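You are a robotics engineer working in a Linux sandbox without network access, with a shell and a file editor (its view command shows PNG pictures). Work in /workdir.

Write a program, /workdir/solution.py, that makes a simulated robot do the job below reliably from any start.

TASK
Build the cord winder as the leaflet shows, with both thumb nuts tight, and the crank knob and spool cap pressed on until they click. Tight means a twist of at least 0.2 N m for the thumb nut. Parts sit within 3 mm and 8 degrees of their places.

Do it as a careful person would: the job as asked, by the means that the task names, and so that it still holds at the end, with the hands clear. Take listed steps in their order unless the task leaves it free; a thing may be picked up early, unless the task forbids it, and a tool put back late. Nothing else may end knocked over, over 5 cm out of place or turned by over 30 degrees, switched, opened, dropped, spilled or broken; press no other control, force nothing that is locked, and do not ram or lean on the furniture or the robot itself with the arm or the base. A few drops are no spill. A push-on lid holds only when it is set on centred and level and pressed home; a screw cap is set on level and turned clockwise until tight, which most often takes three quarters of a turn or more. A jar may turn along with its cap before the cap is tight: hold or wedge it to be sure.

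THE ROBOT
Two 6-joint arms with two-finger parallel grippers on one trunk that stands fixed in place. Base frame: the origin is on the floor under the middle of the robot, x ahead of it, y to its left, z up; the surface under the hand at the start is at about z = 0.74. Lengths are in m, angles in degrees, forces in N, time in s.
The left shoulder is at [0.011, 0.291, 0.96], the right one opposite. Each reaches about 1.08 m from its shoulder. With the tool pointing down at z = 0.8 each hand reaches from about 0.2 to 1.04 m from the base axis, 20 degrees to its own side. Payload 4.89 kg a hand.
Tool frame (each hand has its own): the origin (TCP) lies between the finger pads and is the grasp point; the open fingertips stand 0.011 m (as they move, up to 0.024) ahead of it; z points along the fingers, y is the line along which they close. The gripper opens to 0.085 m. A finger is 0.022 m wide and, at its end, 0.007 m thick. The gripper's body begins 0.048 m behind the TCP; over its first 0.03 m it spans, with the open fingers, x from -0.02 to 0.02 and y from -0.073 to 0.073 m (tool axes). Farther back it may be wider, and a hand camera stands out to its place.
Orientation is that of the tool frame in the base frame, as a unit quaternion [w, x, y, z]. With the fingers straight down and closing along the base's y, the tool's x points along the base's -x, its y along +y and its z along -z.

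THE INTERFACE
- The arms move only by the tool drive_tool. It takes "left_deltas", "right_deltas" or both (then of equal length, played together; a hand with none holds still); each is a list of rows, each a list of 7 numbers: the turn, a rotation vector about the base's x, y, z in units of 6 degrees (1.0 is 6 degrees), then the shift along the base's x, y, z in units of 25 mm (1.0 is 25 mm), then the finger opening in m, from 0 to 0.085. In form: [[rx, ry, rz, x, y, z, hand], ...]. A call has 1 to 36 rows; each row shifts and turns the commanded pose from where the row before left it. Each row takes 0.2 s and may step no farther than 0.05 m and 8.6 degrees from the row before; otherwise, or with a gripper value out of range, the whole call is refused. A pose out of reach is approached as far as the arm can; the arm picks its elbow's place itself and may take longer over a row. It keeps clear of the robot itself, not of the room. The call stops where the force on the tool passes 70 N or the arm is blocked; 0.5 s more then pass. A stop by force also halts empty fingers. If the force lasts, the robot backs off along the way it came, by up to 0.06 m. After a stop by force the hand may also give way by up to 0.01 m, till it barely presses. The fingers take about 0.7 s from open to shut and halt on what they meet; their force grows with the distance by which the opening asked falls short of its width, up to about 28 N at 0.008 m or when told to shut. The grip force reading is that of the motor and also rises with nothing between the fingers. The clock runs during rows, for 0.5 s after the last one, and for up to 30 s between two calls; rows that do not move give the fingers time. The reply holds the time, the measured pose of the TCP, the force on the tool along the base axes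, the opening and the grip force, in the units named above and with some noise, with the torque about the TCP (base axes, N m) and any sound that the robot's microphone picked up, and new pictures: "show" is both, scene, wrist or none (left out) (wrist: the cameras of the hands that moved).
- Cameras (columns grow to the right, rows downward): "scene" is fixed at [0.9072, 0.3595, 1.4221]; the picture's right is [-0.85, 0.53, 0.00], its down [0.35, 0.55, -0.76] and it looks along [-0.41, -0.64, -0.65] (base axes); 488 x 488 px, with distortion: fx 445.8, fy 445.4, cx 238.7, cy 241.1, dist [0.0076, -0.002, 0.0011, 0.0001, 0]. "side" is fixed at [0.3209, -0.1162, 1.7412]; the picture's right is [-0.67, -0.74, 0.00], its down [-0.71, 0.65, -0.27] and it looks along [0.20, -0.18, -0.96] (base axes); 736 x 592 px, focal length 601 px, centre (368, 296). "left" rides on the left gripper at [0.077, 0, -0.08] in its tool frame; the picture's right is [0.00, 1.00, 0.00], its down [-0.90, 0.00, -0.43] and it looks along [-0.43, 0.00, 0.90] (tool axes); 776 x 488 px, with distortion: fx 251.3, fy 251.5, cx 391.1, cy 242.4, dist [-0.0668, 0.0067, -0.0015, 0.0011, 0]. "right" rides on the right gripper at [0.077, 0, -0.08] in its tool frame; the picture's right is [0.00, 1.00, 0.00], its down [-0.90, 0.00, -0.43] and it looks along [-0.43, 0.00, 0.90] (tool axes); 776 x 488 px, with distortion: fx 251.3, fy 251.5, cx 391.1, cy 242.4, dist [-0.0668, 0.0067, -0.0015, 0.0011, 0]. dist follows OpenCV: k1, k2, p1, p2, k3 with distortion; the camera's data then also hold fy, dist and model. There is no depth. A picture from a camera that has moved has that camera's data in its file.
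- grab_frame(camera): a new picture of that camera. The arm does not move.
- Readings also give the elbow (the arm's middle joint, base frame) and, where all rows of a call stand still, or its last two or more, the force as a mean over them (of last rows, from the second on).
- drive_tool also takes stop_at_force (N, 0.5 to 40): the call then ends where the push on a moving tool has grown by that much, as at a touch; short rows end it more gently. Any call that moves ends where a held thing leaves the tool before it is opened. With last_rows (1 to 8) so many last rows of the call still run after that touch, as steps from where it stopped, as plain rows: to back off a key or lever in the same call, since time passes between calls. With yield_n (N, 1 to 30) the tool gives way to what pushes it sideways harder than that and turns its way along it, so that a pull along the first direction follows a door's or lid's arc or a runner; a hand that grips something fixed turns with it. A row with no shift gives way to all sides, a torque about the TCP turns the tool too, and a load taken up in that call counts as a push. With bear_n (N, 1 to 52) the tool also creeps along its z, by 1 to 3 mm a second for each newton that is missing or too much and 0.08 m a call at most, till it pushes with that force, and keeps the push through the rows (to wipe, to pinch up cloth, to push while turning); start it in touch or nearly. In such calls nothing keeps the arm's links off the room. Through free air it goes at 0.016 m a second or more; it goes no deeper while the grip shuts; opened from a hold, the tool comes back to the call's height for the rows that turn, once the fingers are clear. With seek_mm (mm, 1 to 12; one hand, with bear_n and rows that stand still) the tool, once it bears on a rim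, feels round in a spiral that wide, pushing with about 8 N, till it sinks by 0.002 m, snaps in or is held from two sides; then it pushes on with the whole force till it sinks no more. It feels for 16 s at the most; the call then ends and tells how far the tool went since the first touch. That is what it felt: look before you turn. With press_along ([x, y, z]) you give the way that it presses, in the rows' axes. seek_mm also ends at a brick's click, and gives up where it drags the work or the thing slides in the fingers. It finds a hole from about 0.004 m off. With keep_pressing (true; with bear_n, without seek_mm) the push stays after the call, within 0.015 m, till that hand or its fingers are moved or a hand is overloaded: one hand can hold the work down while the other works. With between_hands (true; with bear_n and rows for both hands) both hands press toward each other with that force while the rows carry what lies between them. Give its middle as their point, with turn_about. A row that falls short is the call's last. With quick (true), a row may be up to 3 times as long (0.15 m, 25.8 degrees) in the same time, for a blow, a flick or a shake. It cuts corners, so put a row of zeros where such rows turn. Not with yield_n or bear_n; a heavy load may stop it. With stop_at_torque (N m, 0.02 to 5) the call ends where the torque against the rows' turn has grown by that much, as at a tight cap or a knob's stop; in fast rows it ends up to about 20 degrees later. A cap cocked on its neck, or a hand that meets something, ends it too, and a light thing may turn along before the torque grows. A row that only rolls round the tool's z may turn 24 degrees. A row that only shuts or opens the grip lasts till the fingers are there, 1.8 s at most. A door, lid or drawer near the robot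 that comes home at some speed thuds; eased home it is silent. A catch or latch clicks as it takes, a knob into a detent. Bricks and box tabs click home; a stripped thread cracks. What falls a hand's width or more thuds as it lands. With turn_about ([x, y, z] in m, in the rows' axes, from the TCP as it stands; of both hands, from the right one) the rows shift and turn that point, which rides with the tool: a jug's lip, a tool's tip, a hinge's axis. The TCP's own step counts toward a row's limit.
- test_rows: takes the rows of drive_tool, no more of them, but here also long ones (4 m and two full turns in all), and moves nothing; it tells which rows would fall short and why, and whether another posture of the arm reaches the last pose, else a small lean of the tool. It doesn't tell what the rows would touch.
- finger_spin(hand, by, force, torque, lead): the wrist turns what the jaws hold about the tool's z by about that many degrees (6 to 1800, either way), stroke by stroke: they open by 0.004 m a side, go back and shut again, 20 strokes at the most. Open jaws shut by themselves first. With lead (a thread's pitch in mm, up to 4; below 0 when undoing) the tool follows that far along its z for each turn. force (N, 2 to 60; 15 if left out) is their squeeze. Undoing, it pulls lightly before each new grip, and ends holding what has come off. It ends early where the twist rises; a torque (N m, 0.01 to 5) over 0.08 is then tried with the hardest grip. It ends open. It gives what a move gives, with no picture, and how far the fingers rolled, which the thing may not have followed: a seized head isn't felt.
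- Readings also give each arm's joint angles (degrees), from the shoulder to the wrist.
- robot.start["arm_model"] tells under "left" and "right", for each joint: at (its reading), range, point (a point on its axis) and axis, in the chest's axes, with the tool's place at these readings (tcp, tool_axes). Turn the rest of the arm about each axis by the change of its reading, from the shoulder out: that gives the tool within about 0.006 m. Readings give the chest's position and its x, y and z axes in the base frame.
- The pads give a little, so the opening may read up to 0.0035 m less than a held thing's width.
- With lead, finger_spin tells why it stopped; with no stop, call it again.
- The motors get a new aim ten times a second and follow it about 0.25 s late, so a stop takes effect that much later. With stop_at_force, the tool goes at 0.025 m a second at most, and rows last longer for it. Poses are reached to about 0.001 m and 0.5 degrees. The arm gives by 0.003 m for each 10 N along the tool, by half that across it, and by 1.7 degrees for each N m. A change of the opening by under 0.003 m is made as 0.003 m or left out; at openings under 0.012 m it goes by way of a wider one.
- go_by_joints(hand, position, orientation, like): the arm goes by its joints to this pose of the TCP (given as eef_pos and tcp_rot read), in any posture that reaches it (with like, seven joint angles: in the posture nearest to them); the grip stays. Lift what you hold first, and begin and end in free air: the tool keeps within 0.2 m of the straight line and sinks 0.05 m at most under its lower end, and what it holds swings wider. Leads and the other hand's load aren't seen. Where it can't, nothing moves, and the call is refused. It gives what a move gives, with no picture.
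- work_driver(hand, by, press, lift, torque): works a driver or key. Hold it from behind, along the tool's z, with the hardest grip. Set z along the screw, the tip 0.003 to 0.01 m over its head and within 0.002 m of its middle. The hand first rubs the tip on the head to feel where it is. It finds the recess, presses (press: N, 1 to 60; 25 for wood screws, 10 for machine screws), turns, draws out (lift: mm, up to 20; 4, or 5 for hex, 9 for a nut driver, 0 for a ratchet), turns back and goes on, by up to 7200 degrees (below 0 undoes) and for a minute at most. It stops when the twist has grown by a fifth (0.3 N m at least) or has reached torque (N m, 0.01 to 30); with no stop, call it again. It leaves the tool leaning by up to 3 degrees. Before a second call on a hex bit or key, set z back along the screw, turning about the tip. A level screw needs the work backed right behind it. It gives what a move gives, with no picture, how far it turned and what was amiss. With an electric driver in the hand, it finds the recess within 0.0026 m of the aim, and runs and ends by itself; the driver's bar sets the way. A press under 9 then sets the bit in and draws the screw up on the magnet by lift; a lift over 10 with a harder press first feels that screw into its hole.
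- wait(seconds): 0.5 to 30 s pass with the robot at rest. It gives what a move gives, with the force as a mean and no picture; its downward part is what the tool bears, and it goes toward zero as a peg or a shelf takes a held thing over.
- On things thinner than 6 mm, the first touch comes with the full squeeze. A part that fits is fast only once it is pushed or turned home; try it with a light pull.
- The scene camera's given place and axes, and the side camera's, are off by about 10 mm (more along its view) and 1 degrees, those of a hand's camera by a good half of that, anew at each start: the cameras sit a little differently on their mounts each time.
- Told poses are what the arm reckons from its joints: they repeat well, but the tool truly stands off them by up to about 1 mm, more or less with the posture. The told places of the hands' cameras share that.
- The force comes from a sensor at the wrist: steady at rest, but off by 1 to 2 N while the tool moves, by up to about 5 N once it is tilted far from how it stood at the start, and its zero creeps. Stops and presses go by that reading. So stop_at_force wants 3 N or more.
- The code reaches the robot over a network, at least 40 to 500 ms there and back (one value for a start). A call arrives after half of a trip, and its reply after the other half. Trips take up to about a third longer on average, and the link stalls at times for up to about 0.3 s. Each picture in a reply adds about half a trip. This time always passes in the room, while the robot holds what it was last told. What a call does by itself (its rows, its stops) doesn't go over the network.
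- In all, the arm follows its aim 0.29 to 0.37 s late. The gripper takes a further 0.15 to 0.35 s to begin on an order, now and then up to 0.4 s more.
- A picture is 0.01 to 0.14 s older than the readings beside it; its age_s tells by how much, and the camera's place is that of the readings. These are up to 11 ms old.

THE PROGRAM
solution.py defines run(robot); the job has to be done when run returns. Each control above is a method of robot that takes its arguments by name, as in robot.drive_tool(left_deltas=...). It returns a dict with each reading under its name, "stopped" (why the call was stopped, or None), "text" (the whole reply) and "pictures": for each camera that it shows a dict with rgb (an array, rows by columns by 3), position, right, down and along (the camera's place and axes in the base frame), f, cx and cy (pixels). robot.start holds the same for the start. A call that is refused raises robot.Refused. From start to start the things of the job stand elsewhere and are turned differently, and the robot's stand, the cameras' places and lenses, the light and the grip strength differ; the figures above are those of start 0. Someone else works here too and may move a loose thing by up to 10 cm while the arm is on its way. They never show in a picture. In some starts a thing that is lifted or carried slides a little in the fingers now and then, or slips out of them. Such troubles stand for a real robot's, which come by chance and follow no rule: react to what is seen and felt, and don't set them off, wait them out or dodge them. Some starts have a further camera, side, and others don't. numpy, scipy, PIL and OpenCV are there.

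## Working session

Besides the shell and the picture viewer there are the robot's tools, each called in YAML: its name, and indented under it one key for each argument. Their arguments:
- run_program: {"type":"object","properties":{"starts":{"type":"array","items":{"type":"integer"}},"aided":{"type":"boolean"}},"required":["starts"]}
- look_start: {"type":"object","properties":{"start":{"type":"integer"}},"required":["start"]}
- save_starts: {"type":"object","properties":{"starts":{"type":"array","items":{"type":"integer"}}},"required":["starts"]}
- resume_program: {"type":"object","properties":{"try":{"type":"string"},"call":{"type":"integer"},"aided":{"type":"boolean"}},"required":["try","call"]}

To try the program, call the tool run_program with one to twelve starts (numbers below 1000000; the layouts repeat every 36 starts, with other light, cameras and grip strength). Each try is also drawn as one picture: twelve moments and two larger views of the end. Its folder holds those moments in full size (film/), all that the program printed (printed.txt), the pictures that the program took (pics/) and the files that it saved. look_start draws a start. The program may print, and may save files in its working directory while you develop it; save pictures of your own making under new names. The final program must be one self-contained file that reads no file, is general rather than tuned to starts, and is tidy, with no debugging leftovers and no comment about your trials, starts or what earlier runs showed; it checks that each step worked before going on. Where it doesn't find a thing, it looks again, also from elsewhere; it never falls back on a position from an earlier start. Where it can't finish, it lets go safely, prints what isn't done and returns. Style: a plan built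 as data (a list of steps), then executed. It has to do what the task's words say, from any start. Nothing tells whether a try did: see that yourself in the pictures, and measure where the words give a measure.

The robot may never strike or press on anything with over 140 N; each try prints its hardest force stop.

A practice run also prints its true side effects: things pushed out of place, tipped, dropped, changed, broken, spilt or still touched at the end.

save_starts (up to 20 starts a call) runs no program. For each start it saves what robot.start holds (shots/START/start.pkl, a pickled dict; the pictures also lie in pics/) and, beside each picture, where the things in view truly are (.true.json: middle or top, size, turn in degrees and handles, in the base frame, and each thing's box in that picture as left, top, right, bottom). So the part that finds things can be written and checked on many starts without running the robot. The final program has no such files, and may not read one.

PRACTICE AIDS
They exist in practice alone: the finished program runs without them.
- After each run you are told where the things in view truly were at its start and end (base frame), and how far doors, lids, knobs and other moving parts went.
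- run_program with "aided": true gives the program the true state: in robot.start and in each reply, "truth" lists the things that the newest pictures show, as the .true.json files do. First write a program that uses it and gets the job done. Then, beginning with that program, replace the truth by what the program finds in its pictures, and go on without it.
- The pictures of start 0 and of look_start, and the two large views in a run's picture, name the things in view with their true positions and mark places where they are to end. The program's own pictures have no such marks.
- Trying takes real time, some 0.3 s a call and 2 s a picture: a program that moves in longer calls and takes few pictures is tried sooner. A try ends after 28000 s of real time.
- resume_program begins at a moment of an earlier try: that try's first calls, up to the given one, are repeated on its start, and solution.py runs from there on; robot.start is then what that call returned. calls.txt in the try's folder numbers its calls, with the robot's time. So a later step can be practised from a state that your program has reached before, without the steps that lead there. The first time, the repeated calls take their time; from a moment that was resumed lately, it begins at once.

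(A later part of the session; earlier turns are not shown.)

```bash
    """The two hands and what they know of the table."""

    def __init__(self, robot):
        self.left, self.right = Hand(robot, "left"), Hand(robot, "right")
        self.things, self.built, self.decoys = [], [], []
        self.clutter = np.zeros(WORK_AREA.counts, bool)

    def named(self, kind):
        return next((thing for thing in self.things if thing.kind == kind), None)

    def terrain(self):
        return Terrain([thing for thing in self.things if thing not in (self.left.load, self.right.load)], self.clutter)

    def park(self, hand):
        place = np.array([0.36, 0.52 * hand.side, LOOKOUT_HEIGHT])
        if np.linalg.norm(hand.aim[:3, 3] - place) > 0.02:
            hand.go(raised(hand.aim, min(0.12, LOOKOUT_HEIGHT - hand.aim[2, 3])))
            hand.go(*self.terrain().route(hand, tool_pose(place, 0)))

    def travel(self, hand, goal):
        """Takes the hand to the goal over all that stands in the way, and returns the picture from there."""
        self.park(self.left if hand is self.right else self.right)
        view = hand.look(*self.terrain().route(hand, goal))
        self.check_hold(hand)
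        if np.linalg.norm((view.tool - goal)[:3, 3]) > 6 * MM:
            raise Setback(f"the {hand.name} hand did not get where it was sent")
        return view

    def check_hold(self, hand):
        if hand.load and hand.read("width") < hand.grasp.width - 5 * MM:
            part, hand.load = hand.load, None
            part.frame = pose((*part.frame[:2, 3], TABLE), yaw_of(part.frame))
            raise Setback(f"the {part.kind} slipped from the fingers")

    def overview(self):
        views = []
        for hand, other in ((self.left, self.right), (self.right, self.left)):
            hand.go(raised(hand.aim, LOOKOUT_HEIGHT - hand.aim[2, 3]))
            self.park(other)
            hand.opening = WIDE_OPEN
            views += [hand.look(tool_pose((x, y, LOOKOUT_HEIGHT), yaw, -pitch * heading(yaw + 90)))
                      for x, y, yaw, pitch in LOOKOUTS[hand.name]]
        return views

    def take_stock(self, views, kinds):
        """Finds anew all things of these kinds that are not yet built in."""
        self.things = list(self.built)
        for number, kind in enumerate(kinds):
            if sum(thing.kind == kind for thing in self.things) <= kinds[:number].count(kind):
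                thing = find(kind, views, WORK_AREA, self.things + self.decoys)
                self.things += [thing] if thing else []

    def survey(self):
        """Looks over the whole table, and learns from what it finds how the cameras sit."""
        views = self.overview()
        if not self.built:
            for kinds, reaches in ((["base"], (12, 8, 5, 3)), (STOCK[:6], (10, 7, 4, 2.5)), (STOCK, (5, 3, 2, 1.5))):
                self.take_stock(views, kinds)
                calibrate([thing for thing in self.things if thing.kind != "leaflet"], views, reaches)
        self.take_stock(views, STOCK)
        self.clutter = clutter_map(views, self.things)

    def loose(self, kind):
        """The nearest loose part of this kind; it is looked for if none is known."""
        for _ in range(2):
            parts = [thing for thing in self.things if thing.kind == kind and thing not in self.built]
            if parts:
                return min(parts, key=lambda part: np.linalg.norm(part.middle - self.right.pivot))
            self.survey()
        raise Setback(f"no {kind} is to be seen")

    def recognise(self, part, view):
        """Fits a part to a close picture, seeking it round about if it is not where it was. Tells if it is there."""
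        fit(part, [view], blockers=self.things)
        if part.kind in FINE_TURNS:
            turn_to_fit(part, [view], FINE_TURNS[part.kind], self.things)
            fit(part, [view], reaches=(2, 1.5), blockers=self.things)
        return agreement(part, [view], self.things) > CONVINCING

    def seek(self, hand, part):
        """Looks for a part round the place where it was last known; it is forgotten if it is not there."""
        self.things.remove(part)
        hand.opening = WIDE_OPEN
        away = part.middle - hand.pivot
        distance, bearing = np.hypot(*away[:2]), np.degrees(np.arctan2(away[1], away[0]))
        place = hand.pivot * [1, 1, 0] + min(distance, 0.84) * heading(bearing) + 0.97 * UP
        views = [self.travel(hand, tool_pose(place, bearing + turn)) for turn in (-60, 0, 60)]
        found = find(part.kind, views, Patch(part.middle, 0.2), self.things + self.decoys)
        self.things += [found] if found else []

    def choose_grasp(self, part, onward):
        """The safest hand and grasp; onward rates what is to follow an upright grasp by the right hand."""
        terrain, options = self.terrain(), []
        for hand, leans in ((self.right, (0,)), (self.right, LEANS[1:]), (self.left, LEANS)):
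            for grasp in grasps(part.kind, leans):
                tool = part.frame @ grasp.tool
                cost = terrain.hazard(hand, tool, grasp.width + FINGER_ROOM)
                if cost < np.inf:
                    cost += onward(grasp) if leans == (0,) else 12 + abs(grasp.lean) / 5
                    options.append((cost + abs(hand.roll(tool) - hand.roll(hand.aim)) / 120, hand, grasp))
            if options and min(option[0] for option in options) < 12:
                break
        cost, hand, grasp = min(options, key=lambda option: option[0], default=(np.inf, None, None))
        if cost == np.inf:
            raise Setback(f"no hand can get at the {part.kind}")
        return hand, grasp

    def pick_up(self, kind, onward):
        """Takes a loose part of this kind in one of the hands, and returns that hand."""
        for _ in range(4):
            part = self.loose(kind)
            hand, grasp = self.choose_grasp(part, onward)
            hand.opening = min(grasp.width + FINGER_ROOM, WIDE_OPEN)
            if not self.recognise(part, self.travel(hand, raised(part.frame @ grasp.tool, 0.1))):
                self.seek(hand, part)
                continue
            hand, grasp = self.choose_grasp(part, onward)
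            hand.opening = min(grasp.width + FINGER_ROOM, WIDE_OPEN)
            view = self.travel(hand, raised(part.frame @ grasp.tool, 0.05))
            fit(part, [view], blockers=self.things)
            if agreement(part, [view], self.things) > CONVINCING:
                self.close_on(hand, part, grasp)
                return hand
        raise Setback(f"the {kind} is not where it seemed to be")

    def close_on(self, hand, part, grasp):
        tool = part.frame @ grasp.tool
        hand.settle(raised(tool, 0.045))
        if hand.go(tool, stride=4 * MM, stop_at_force=6) and hand.frame[2, 3] > tool[2, 3] + 2 * MM:
            raise Setback(f"the fingers met something beside the {part.kind}")
        hand.set_fingers(0, show="wrist")
        if abs(hand.read("width") - grasp.width) > 2.5 * MM:
            hand.set_fingers(grasp.width + FINGER_ROOM)
            raise Setback(f"the fingers did not close on the {part.kind} as they should")
        view = hand.view()
        part.frame = hand.frame @ pose((0, -(inverse(hand.frame) @ part.frame)[1, 3], 0)) @ inverse(hand.frame) @ part.frame
        fit(part, [view], spread((3, 3, 0), (0, 0, 5)), blockers=self.things)
        hand.load, hand.hold, hand.grasp = part, inverse(view.tool) @ part.frame, grasp

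    def review_hold(self, hand, view):
        """Fits the part in the fingers to a picture, in case it has slid."""
        part, others = hand.load, [thing for thing in self.things if thing is not hand.load]
        part.frame = view.tool @ hand.hold
        slid, about = Thing(part.kind, part.frame), pose(part.middle, axes=view.tool[:3, :3])
        fit(slid, [view], spread((5, 0.5, 5), (0, 10, 8)), (9, 6, 4, 2.5, 1.5, 1.5), others, about)
        fit(part, [view], spread((3, 3, 0), (0, 0, 3)), (3, 2, 1.5), others)
        if agreement(slid, [view], others) > agreement(part, [view], others) + 0.08:
            part.frame = slid.frame
        hand.hold = inverse(view.tool) @ part.frame

    def let_go(self, hand):
        hand.load = None
        hand.set_fingers(hand.grasp.width + RELEASE_ROOM)

    def set_down(self, hand):
        """Stands the held part on a free spot where the right hand can take it upright."""
        part, terrain, options = hand.load, self.terrain(), []
        skin, rim = part.shape.skin[::4], ring(0.055, 0.002, sides=60)
        for x in np.arange(0.44, 0.85, 0.03):
            for y in np.arange(-0.6, 0.1, 0.03):
                place = np.array([x, y, TABLE])
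                if 0.45 < np.hypot(*(place - self.right.pivot)[:2]) < 0.84:
                    options.append((np.linalg.norm(place - part.middle) * 10 + terrain.crowding(place + rim)
                                    + 10 * terrain.crowding(place + skin + MM * UP), place))
        frames = [(cost, pose(place, yaw_of(part.frame) + turn))
                  for cost, place in sorted(options, key=lambda option: option[0])[:25] for turn in range(-60, 61, 20)]
        cost, frame = min(((cost + terrain.hazard(hand, frame @ inverse(hand.hold), hand.grasp.width + FINGER_ROOM)
                            + 10 * terrain.crowding(apply(frame, skin) + MM * UP), frame) for cost, frame in frames),
                          key=lambda option: option[0])
        if cost == np.inf:
            raise Setback(f"there is no room to set the {part.kind} down")
        self.review_hold(hand, self.travel(hand, raised(frame @ inverse(hand.hold), 0.02)))
        hand.go(raised(frame @ inverse(hand.hold), 0.01))
        hand.feel_down(0.02)
        self.check_hold(hand)
        self.let_go(hand)
        part.frame = pose((*part.frame[:2, 3], TABLE), yaw_of(part.frame))
        hand.set_fingers(hand.grasp.width + FINGER_ROOM)

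    def fetch(self, kind, onward):
        """Gets a part upright into the right hand, bringing it nearer first if need be."""
        for _ in range(3):
            hand = self.pick_up(kind, onward)
            if hand is self.right and hand.grasp.lean == 0:
                return hand.load
            self.set_down(hand)
        raise Setback(f"the {kind} stays out of reach")
EOF
cat > src/g_build.py <<'EOF'


# ---------------------------------------------------------------- building

TIGHT_TWIST = 0.33
THREAD_TURN = 2190
ATTEMPTS = 4


class Step(NamedTuple):
    """One step of the leaflet. Lengths are in mm, turns in degrees."""
    action: str
    kind: str
    on: str = "base"        # the part in whose frame the seat is given
    seat: tuple = (0, 0, 0)
    turn: float = 0         # the part's turn on its seat
    period: float = 10      # turned by this much, it fits just as well
    entry: float = 0        # how far above its seat it first meets what it goes on
    catch: float = 0        # how far above its seat it rests until it is pressed or screwed home
    twist: float = 0        # how far to twist it to and fro if it hangs


class Builder(Bench):
    """Carries out the steps."""

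    def look_at_winder(self, view):
        """Fits the base to a picture; what is built on it goes along."""
        base = self.named("base")
        before = base.frame
        fit(base, [view], spread((3, 3, 0), (0, 0, 2)), blockers=self.things)
        for part in self.built:
            if part is not base:
                part.frame = base.frame @ inverse(before) @ part.frame

    def study_base(self, step):
        """Finds the base and takes close pictures of it, which settle how the right camera sits."""
        base, hand = self.loose("base"), self.right
        away = base.middle - hand.pivot
        bearing = np.degrees(np.arctan2(away[1], away[0]))
        place = hand.pivot * [1, 1, 0] + min(np.hypot(*away[:2]), 0.86) * heading(bearing) + 0.87 * UP
        views = [self.travel(hand, tool_pose(place, bearing + turn)) for turn in (-75, 0, 75)]
        turn_to_fit(base, views, (0, 180), self.things)
        calibrate([base], views, (4, 2.5, 1.5, 1.5))
        if agreement(base, views, self.things) < CONVINCING:
            self.things.remove(base)
            raise Setback("the base is not where it seemed to be")
        self.built.append(base)

    def seats(self, step):
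        """The poses in which the step's part sits right."""
        frames = [self.named(step.on).frame @ pose(np.multiply(step.seat, MM), step.turn + turn)
                  for turn in np.arange(0, 360, step.period)]
        if step.kind == "crank":
            return [min(frames, key=lambda frame: frame[:3, 0] @ self.named("base").frame[:3, 0])]
        return frames

    def rater(self, step, width):
        """A function that rates a pose of the tool at the step's seat by its yaw."""
        terrain, seat = self.terrain(), self.seats(step)[0]
        place = seat[:3, 3] + (GRIPS[step.kind][0].tips * MM + fingertip(width)) * UP
        rate = functools.cache(lambda yaw: terrain.hazard(self.right, tool_pose(place, yaw), width + RELEASE_ROOM,
                                                          step.entry * MM + 0.04))
        return lambda tool: rate(5 * round(yaw_and_lean(tool)[0] / 5))

    def bring_over(self, step, best_seat=None):
        """Fetches the step's part and holds it just above its seat."""
        hand, rate = self.right, self.rater(step, GRIPS[step.kind][0].width * MM)
        part = self.fetch(step.kind, lambda grasp: min(rate(seat @ grasp.tool) for seat in self.seats(step)))
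        best_seat = best_seat or (lambda tool: rate(tool) + abs(hand.roll(tool) - hand.roll(hand.aim)) / 120)

        def target():
            return min((seat @ inverse(hand.hold) for seat in self.seats(step)), key=best_seat)

        view = self.travel(hand, raised(target(), (step.entry + 30) * MM))
        self.look_at_winder(view)
        self.review_hold(hand, view)
        if step.on != "base":
            parent = self.named(step.on)
            if step.period == 60:
                turn_to_fit(parent, [view], np.arange(-30, 30, 3), self.things)
            fit(parent, [view], spread((0, 0, 0), (0, 0, 5)), (3, 2, 1.5), self.things)
        view = hand.look(raised(target(), (step.entry + 7) * MM))
        self.check_hold(hand)
        self.look_at_winder(view)
        self.review_hold(hand, view)
        hand.settle(raised(target(), (step.entry + 4) * MM))
        return part

    def height_over_seat(self, step, part):
        return (part.frame - self.seats(step)[0])[2, 3]

    def wiggle(self, radius, twist):
        """Bears lightly on the held part while leading it round a small circle and twisting it to and fro."""
        hand = self.right
        middle, angles = hand.load.frame[:3, 3], np.linspace(0, 2 * np.pi, 17)[1:]
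        circle = [pose(middle + radius * heading(np.degrees(2 * angle)) * min(1, 2.5 * np.sin(angle / 2)),
                       twist * np.sin(angle)) @ pose(-middle) @ hand.aim for angle in angles]
        hand.go(*circle, bear_n=4)

    def lower(self, step):
        """Lets the held part down until it rests on its seat or its catch."""
        hand, hangs = self.right, 0
        part, hand.clicked = hand.load, False
        while hangs < 4:
            touched = hand.feel_down(self.height_over_seat(step, part) + (5 - step.catch) * MM)
            self.check_hold(hand)
            before = self.height_over_seat(step, part)
            if before < (step.catch + 3) * MM:
                if not touched and not step.catch:
                    raise Setback(f"the {part.kind} met no seat")
                hand.go(rest=3, bear_n=4)
                return
            self.wiggle((0.5 + 0.6 * hangs) * MM, step.twist * min(1, (hangs + 1) / 3))
            hangs += self.height_over_seat(step, part) > before - 1.5 * MM
        raise Setback(f"the {part.kind} does not go down")

    def confirm(self, step, part):
        """Lifts the hand off and checks in a picture that the part sits in its place."""
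        hand = self.right
        hand.go(raised(hand.aim, 0.02))
        hand.opening = 0.06
        view = hand.look(raised(hand.aim, 0.05))
        self.look_at_winder(view)
        seat = min(self.seats(step), key=lambda frame: abs(yaw_of(inverse(frame) @ part.frame)))
        part.frame = seat
        fit(part, [view], spread((0, 0, 3), (0, 0, 5)), blockers=self.things)
        off, sure = self.height_over_seat(step, part), agreement(part, [view], self.things)
        part.frame = raised(part.frame, -off)
        if abs(off) > 3 * MM or sure < 0.3:
            raise Setback(f"the {part.kind} does not sit in its place")
        self.built.append(part)

    def put_on(self, step):
        part = self.bring_over(step)
        self.lower(step)
        self.let_go(self.right)
        self.confirm(step, part)

    def press_on(self, step):
        hand, part = self.right, self.bring_over(step)
        self.lower(step)
        if not hand.clicked:
            hand.feel_down(self.height_over_seat(step, part) + 8 * MM, 28, 1.5 * MM)
        self.let_go(hand)
        if not hand.clicked:
            top = apply(self.seats(step)[0], part.shape.corners[:, 2].max() * UP) + fingertip(0) * UP
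            above = raised(tool_pose(top, yaw_and_lean(hand.aim)[0]), (step.entry + 6) * MM)
            hand.go(raised(hand.aim, above[2, 3] - hand.aim[2, 3]))
            hand.set_fingers(0)
            hand.settle(above)
            hand.feel_down((step.entry + 18) * MM, 36, 1.5 * MM)
        if not hand.clicked:
            raise Setback(f"the {part.kind} did not click")
        self.confirm(step, part)

    def free_arc(self, step):
        """The yaws at which the longest clockwise stroke of the fingers round a nut begins and ends."""
        hand, terrain, width = self.right, self.terrain(), GRIPS[step.kind][0].width * MM
        place = self.seats(step)[0][:3, 3] + (3 * MM + fingertip(width)) * UP
        yaws = hand.azimuth(tool_pose(place, 0)) + np.arange(160, -161, -4)
        skin = gripper(round((width + 13 * MM) / MM)).skin
        runs, _ = ndimage.label([terrain.room(apply(tool_pose(place, yaw), skin), 6 * MM, False).min() > 0
                                 for yaw in yaws])
        if not runs.any():
            raise Setback("there is no room to turn the nut")
        free = yaws[runs == np.bincount(runs[runs > 0]).argmax()]
        return free[0], free[-1]

    def screw_on(self, step):
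        hand, (first, last) = self.right, self.free_arc(step)
        nut = self.bring_over(step, lambda tool: abs(wrap(yaw_and_lean(tool)[0] - first + 5)))
        self.lower(step)
        axis, turned = nut.frame[:3, 3], min(first - last - 10, 120)
        hand.drive([pose(axis, -turn) @ pose(-axis) @ hand.aim for turn in np.linspace(0, turned, 16)[1:]], bear_n=4)
        self.let_go(hand)
        width = hand.grasp.width
        loose, snug = width + 7 * MM, width - 4 * MM

        def stand_at(yaw):
            hand.opening = width + RELEASE_ROOM
            place = self.seats(step)[0][:3, 3] + (3 * MM + fingertip(width)) * UP
            self.look_at_winder(hand.look(tool_pose(place, yaw)))
            hand.settle(tool_pose(self.seats(step)[0][:3, 3] + (3 * MM + fingertip(width)) * UP, yaw))

        stand_at(first)
        hand.roll_by((0, snug))
        while not hand.roll_by((last - first, snug), stop_at_torque=0.09):
            turned += first - last
            if turned > THREAD_TURN + 700:
                raise Setback("the nut does not run down")
            hand.roll_by((0, loose), (first - last, loose), (0, snug))
        hand.set_fingers(width + RELEASE_ROOM)
        for _ in range(6):
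            stand_at(first)
            reply = hand.take(hand.robot.finger_spin(hand=hand.name, by=float(min(80, first - last)), force=40,
                                                     torque=TIGHT_TWIST, lead=1.0))
            hand.opening = float(hand.read("width"))
            if "torque asked" in (reply["stopped"] or ""):
                return self.confirm(step, nut)
        raise Setback("the nut does not get tight")

    def turn_crank(self, step):
        """Takes the crank by its knob and turns it to where the leaflet shows it."""
        hand, crank, knob = self.right, self.named("crank"), self.named("crank knob")
        swing = wrap(step.turn - yaw_of(inverse(self.named("base").frame) @ crank.frame))
        turning = [pose(crank.frame[:3, 3], turn) @ pose(-crank.frame[:3, 3]) for turn in np.linspace(0, swing, 21)]
        terrain = Terrain([thing for thing in self.things if thing not in (crank, knob)], self.clutter)
        grasp = min(grasps(knob.kind, (0,)), key=lambda grasp: sum(
            terrain.hazard(hand, turn @ knob.frame @ grasp.tool, grasp.width + FINGER_ROOM) for turn in turning[::10]))
        hand.opening = grasp.width + RELEASE_ROOM
        self.look_at_winder(self.travel(hand, raised(knob.frame @ grasp.tool, 0.05)))
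        self.close_on(hand, knob, grasp)
        hand.go(*(turn @ hand.aim for turn in turning[1:]), stop_at_force=12)
        self.let_go(hand)
        crank.frame = turning[-1] @ crank.frame
        knob.frame = crank.frame @ pose((CRANK_ARM * MM, 0, 14.1 * MM))
        view = hand.look(raised(hand.aim, 0.07))
        self.look_at_winder(view)
        for gear, ratio in (("large gear", 1), ("idler gear", -26 / 20), ("spindle gear", 26 / 12)):
            self.named(gear).frame = self.named(gear).frame @ pose(yaw=swing * ratio)

    def clear_hands(self):
        """Sets down what is held and lifts the hands off the work."""
        for hand in (self.left, self.right):
            if hand.load:
                self.set_down(hand)
            if hand.aim[2, 3] < 0.88:
                hand.go(raised(hand.aim, 0.88 - hand.aim[2, 3]))

    def carry_out(self, step):
        """Tries a step until it is done, and tells whether it is."""
        for _ in range(ATTEMPTS):
            try:
                self.clear_hands()
                getattr(self, step.action)(step)
                return True
            except Setback as setback:
                print(f"{step.kind}: {setback}")
        return False


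PLAN = [
    Step("study_base", "base"),
    Step("put_on", "large gear", seat=(-47, 0, 15.5), turn=60, period=180, entry=19),
    Step("put_on", "spindle gear", seat=(32.1, 0, 15.5), turn=10, period=60, entry=19),
    Step("put_on", "idler gear", seat=(-0.4, 0, 15.5), turn=3, period=18, entry=11.5, twist=9),
    Step("put_on", "bridge", seat=(-17, 0, 27), period=360, entry=64, twist=1.5),
    Step("screw_on", "thumb nut", seat=(STUDS[0], 0, 37), entry=12, catch=6),
    Step("screw_on", "thumb nut", seat=(STUDS[1], 0, 37), entry=12, catch=6),
    Step("put_on", "crank", "large gear", (0, 0, 23.2), period=60, entry=13.5, twist=25),
    Step("press_on", "crank knob", "crank", (CRANK_ARM, 0, 14.1), entry=16, catch=14.2),
    Step("turn_crank", "crank", turn=120),
    Step("put_on", "spool", "spindle gear", (0, 0, 23.2), period=60, entry=52.5, twist=25),
    Step("press_on", "spool cap", "spindle gear", (0, 0, 64.3), entry=11.3, catch=9.5),
    Step("put_on", "cord guide", seat=(TAB, 0, 13.6), period=180, entry=16.5, twist=5),
]


def run(robot):
    builder = Builder(robot)
    builder.survey()
    for number, step in enumerate(PLAN):
        if not builder.carry_out(step):
            print("Not done:", ", ".join(f"{left.action} {left.kind}" for left in PLAN[number:]))
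            break
    else:
        print("The cord winder is built.")
    builder.clear_hands()
    for hand in (builder.left, builder.right):
        builder.park(hand)
EOF
cat > dev/wrap.py <<'EOF'


# ======== dev logging (not part of the final program)
import pickle as _pickle, time as _time, traceback as _tb, builtins as _bi, os as _os
np.set_printoptions(precision=1,suppress=True,linewidth=200)
_LOG=open('dev.log','a'); _N=[0]; _VIEWS=[0]; _B=[None]; _T0=_time.process_time(); _CLOCK=[0]
def _say(*a): _bi.print('#%d t%.0f'%(_N[0],_CLOCK[0]),*a,file=_LOG,flush=True)
def print(*a): _bi.print('#%d'%_N[0],*a,flush=True); _say('PRINT',*a)
def _rel(a,b):
    d=inverse(a)@b; return np.r_[d[:3,3]*1000,np.degrees(cv2.Rodrigues(d[:3,:3])[0].ravel())]
class _Robot:
    def __init__(s,r): s.r=r; s.start=r.start; s.Refused=r.Refused
    def __getstate__(s): return {}
    def __getattr__(s,k):
        if k.startswith('__'): raise AttributeError(k)
        def f(**kw):
            r=getattr(s.r,k)(**kw); _N[0]+=1; _CLOCK[0]=r.get('clock',_CLOCK[0])
            h='left' if 'left_deltas' in kw else 'right'
            opts={a:b for a,b in kw.items() if not a.endswith('deltas') and a!='show'}
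            extra=[l for l in r['text'].split('\n') if not l.startswith(('left','right','clock','chest','stopped'))]
            if (opts and 'stop_at_torque' not in opts) or r['stopped'] or extra:
                _say('  ',k[:6],h,opts,np.array(r[h+'_eef_pos'])*1000,'F',np.array(r[h+'_force']),'w%.1f'%(r[h+'_width']*1000),(r['stopped'] or '').split('; the comm')[0].replace('the force on the tool changed by as much as was asked','force')[:220],'|'.join(extra)[:200])
            for hh,p in r.get('pictures',{}).items():
                q=dict(p); q['rgb']=cv2.imencode('.png',p['rgb'])[1]
                b=_B[0]
                _pickle.dump(dict(picture=q,hand=hh,width=r[hh+'_width'],truth=r.get('truth'),mount=getattr(b,hh).mount.step,things=[(t.kind,t.frame) for t in b.things]),open('v%d.pkl'%_N[0],'wb'))
            return r
        return f
def _trace(cls,name,after=None,before=None):
    f=getattr(cls,name)
    def g(self,*a,**k):
        st=before(self,*a) if before else None
        out=f(self,*a,**k)
        if after: after(self,out,st,*a)
        return out
    setattr(cls,name,g)
_trace(Bench,'survey',lambda s,o,st:_say('survey',s.left.mount.step*1000,s.right.mount.step*1000,[(t.kind,*(t.frame[:2,3]*1000).round().astype(int).tolist()) for t in s.things]))
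_trace(Bench,'recognise',lambda s,o,st,p,v:_say(' recognise',p.kind,o,_rel(st,p.frame)[[0,1,5]],'%.2f'%agreement(p,[v],s.things)),lambda s,p,v:p.frame)
_trace(Bench,'choose_grasp',lambda s,o,st,p,*a:_say(' grasp',p.kind,o[0].name,'lean',o[1].lean,'roll %.0f'%o[0].roll(p.frame@o[1].tool)))
_trace(Bench,'close_on',lambda s,o,st,h,p,g:_say(' held',p.kind,'w%.1f'%(h.read('width')*1000),_rel(inverse(g.tool),h.hold)))
_trace(Bench,'review_hold',lambda s,o,st,h,v:_say(' hold',_rel(st,h.hold),'%.2f'%agreement(h.load,[v],s.things)),lambda s,h,v:h.hold)
_trace(Bench,'seek',lambda s,o,st,h,p:_say(' seek',p.kind,p.middle*1000,'->',s.things[-1].kind,s.things[-1].middle*1000))
_trace(Bench,'set_down',lambda s,o,st,h:_say(' set down',st.kind,st.middle*1000),lambda s,h:h.load)
_trace(Builder,'look_at_winder',lambda s,o,st,v:_say(' base',_rel(st,s.named('base').frame)[[0,1,5]],'%.2f'%agreement(s.named('base'),[v],s.things)),lambda s,v:s.named('base').frame)
_trace(Builder,'study_base',lambda s,o,st,p:_say(' mount',s.right.mount.step*1000))
_trace(Builder,'lower',lambda s,o,st,p:_say(' lowered',min((_rel(f,s.right.load.frame) for f in s.seats(p)),key=lambda d:abs(d[5]))))
_trace(Builder,'wiggle',lambda s,o,st,*a:_say(' wiggle',a,'sank %.1f'%((st-s.right.load.frame[2,3])*1000)),lambda s,*a:s.right.load.frame[2,3])
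_trace(Builder,'free_arc',lambda s,o,st,p:_say(' arc',np.array(o)-yaw_of(s.named('base').frame)))
_trace(Builder,'confirm',lambda s,o,st,step,p:_say(' confirmed',p.kind,'%.2f'%agreement(p,[s.right.view()],s.things),'yaw %.1f'%yaw_of(inverse(s.named('base').frame)@p.frame)))
def _save(s,step):
    _say('STEP',step.action,step.kind,'cpu %.0f'%(_time.process_time()-_T0))
    _pickle.dump(dict(step=PLAN.index(step),things=[(t.kind,t.frame,t in s.built) for t in s.things],clutter=s.clutter,hands=[(h.mount.step,h.aim,h.opening) for h in (s.left,s.right)]),open('state%d.pkl'%_N[0],'wb'))
_trace(Builder,'carry_out',None,_save)
_RESUME=None
_init=Builder.__init__
def _new(s,robot):
    _init(s,robot); _B[0]=s
    if _RESUME:
        d=_pickle.load(open(_RESUME,'rb')); _N[0]=int(_RESUME.split('state')[-1][:-4]); del PLAN[:d['step']]
        for k,f,b in d['things']:
            s.things.append(Thing(k,f)); s.built+=[s.things[-1]]*b
        s.clutter=d['clutter']
        for h,(m,a,o) in zip((s.left,s.right),d['hands']): h.mount.step=m; h.mount.doubt=1.5*MM; h.aim=a; h.opening=o
        s.survey=lambda:s.__dict__.pop('survey')
Builder.__init__=_new
_run=run
def run(robot):
    try: _run(_Robot(robot))
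    except Exception: _say(_tb.format_exc()); raise
    _say('END cpu %.0f'%(_time.process_time()-_T0))
EOF
cat > build.sh <<'EOF'
#!/bin/sh
# ./build.sh            -> final solution.py ;  ./build.sh dev [state.pkl] [extra.py] -> with logging
cd /workdir; cat src/*.py > solution.py
if [ "$1" = dev ]; then cat dev/wrap.py >> solution.py
  [ -n "$2" ] && echo "_RESUME='/workdir/$2'" >> solution.py
  [ -n "$3" ] && cat $3 >> solution.py
fi
python -m py_compile solution.py; rm -rf __pycache__
EOF
chmod +x build.sh; ./build.sh dev
cat > dev/t_survey.py <<'EOF'
exec(open('/workdir/dev/labelled.py').read())
np.set_printoptions(precision=1,suppress=True,linewidth=200)
tiles=[]
for path in LAB:
    _,things,M0=labelled(path); views,M,_=load(path); views=[v for v in views if v.tag=='survey']
    class Rb: start=pickle.load(open(path,'rb'))[0][1]
    b=Builder(Rb); b.left.mount,b.right.mount=M['left'],M['right']; b.overview=lambda:views; t0=time.time(); b.survey()
    errs=[(min(np.linalg.norm(t.frame[:2,3]-o.frame[:2,3]) for o in things if o.kind==t.kind)*1000,t.kind) for t in b.things]
    print(path.split('/')[-2],len(b.things),[(k,round(e)) for e,k in errs if e>2.5],'dM',*[((M[h].step-M0[h].step)*1000) for h in M],[round(wrap(yaw_of(b.named(k).frame)-yaw_of([o for o in things if o.kind==k][0].frame))) for k in ('base','bridge','crank','cord guide')],round(time.time()-t0))
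    T=b.terrain(); tiles.append(cv2.resize(np.clip(np.dstack([T.heights[False]]*2+[T.heights[True]])-TABLE,0,.1)**.5*800,None,fx=.6,fy=.6)[::-1,::-1])
    pickle.dump(([(t.kind,t.frame) for t in b.things],b.clutter),open(path.replace('log.pkl','stock.pkl'),'wb'))
cv2.imwrite('/tmp/a.png',np.vstack([np.hstack(tiles[i:i+4]) for i in (0,4,8)]))
EOF
python dev/t_survey.py
```

```text
005_start1 13 [] dM [-0.3  0.6 -0.1  1.   0.8  0.7] [ 0.  -0.1 -0.  -0.3 -0.   0. ] [0, 0, 0, -110] 15
005_start14 13 [('cord guide', 4)] dM [-0.5  0.5 -0.3  0.4  1.3  0.7] [-0.1 -0.   0.  -0.1 -0.   0.1] [0, 0, 0, 93] 14
005_start2 13 [('leaflet', 3), ('spindle gear', 5)] dM [ 0.   0.3  0.1  0.4 -0.1  0.3] [-0.  -0.1 -0.  -0.2  0.1  0.1] [0, 0, 0, -180] 17
005_start21 13 [('leaflet', 3)] dM [-0.  -0.9  0.1 -1.5 -0.8 -0.2] [-0.  -0.2  0.  -0.3  0.2 -0. ] [1, 0, 0, -180] 18
005_start24 13 [('leaflet', 3)] dM [-0.1  0.2  0.   0.3  0.1  0.1] [-0.   0.1  0.   0.2  0.1 -0. ] [0, 0, 0, 0] 19
005_start25 13 [('leaflet', 4)] dM [ 3.   7.4 -5.1 14.3 -5.1  2.3] [ 0.1 -0.1 -0.1 -0.2  0.2 -0.2] [0, 0, 0, 180] 18
005_start26 13 [('cord guide', 3)] dM [-0.7 -1.2 -0.4 -1.5  1.1 -0.8] [ 0.3  0.1  0.2  0.6 -0.  -0.5] [0, 0, 0, 92] 18
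005_start28 13 [('leaflet', 4)] dM [-0.1  0.5 -0.1  0.8  0.5  0.3] [-0.2  0.   0.  -0.1  0.1  0.2] [0, 0, 0, 112] 18
005_start32 13 [] dM [-0.3  1.  -0.3  1.6  0.6  0.5] [ 0.1 -0.3 -0.  -0.5  0.  -0.2] [0, 0, 0, 0] 17
005_start33 13 [('leaflet', 4)] dM [-0.1 -0.9 -0.1 -2.  -0.6 -0.2] [ 0.1  0.   0.1  0.3 -0.  -0.2] [0, 0, 0, 0] 15
005_start6 13 [('leaflet', 3)] dM [-0.  -0.4  0.1 -0.7 -0.2 -0.3] [-0.1 -0.1  0.1  0.1  0.2  0. ] [0, 0, 0, 180] 17
005_start9 13 [] dM [-0.5 -0.1 -0.5 -0.4  1.5  0.3] [ 0.   0.1 -0.  -0.   0.2 -0.3] [0, 0, 0, 0] 16[ WARN:0@203.570] global loadsave.cpp:1063 imwrite_ Unsupported depth image for selected encoder is fallbacked to CV_8U.
```

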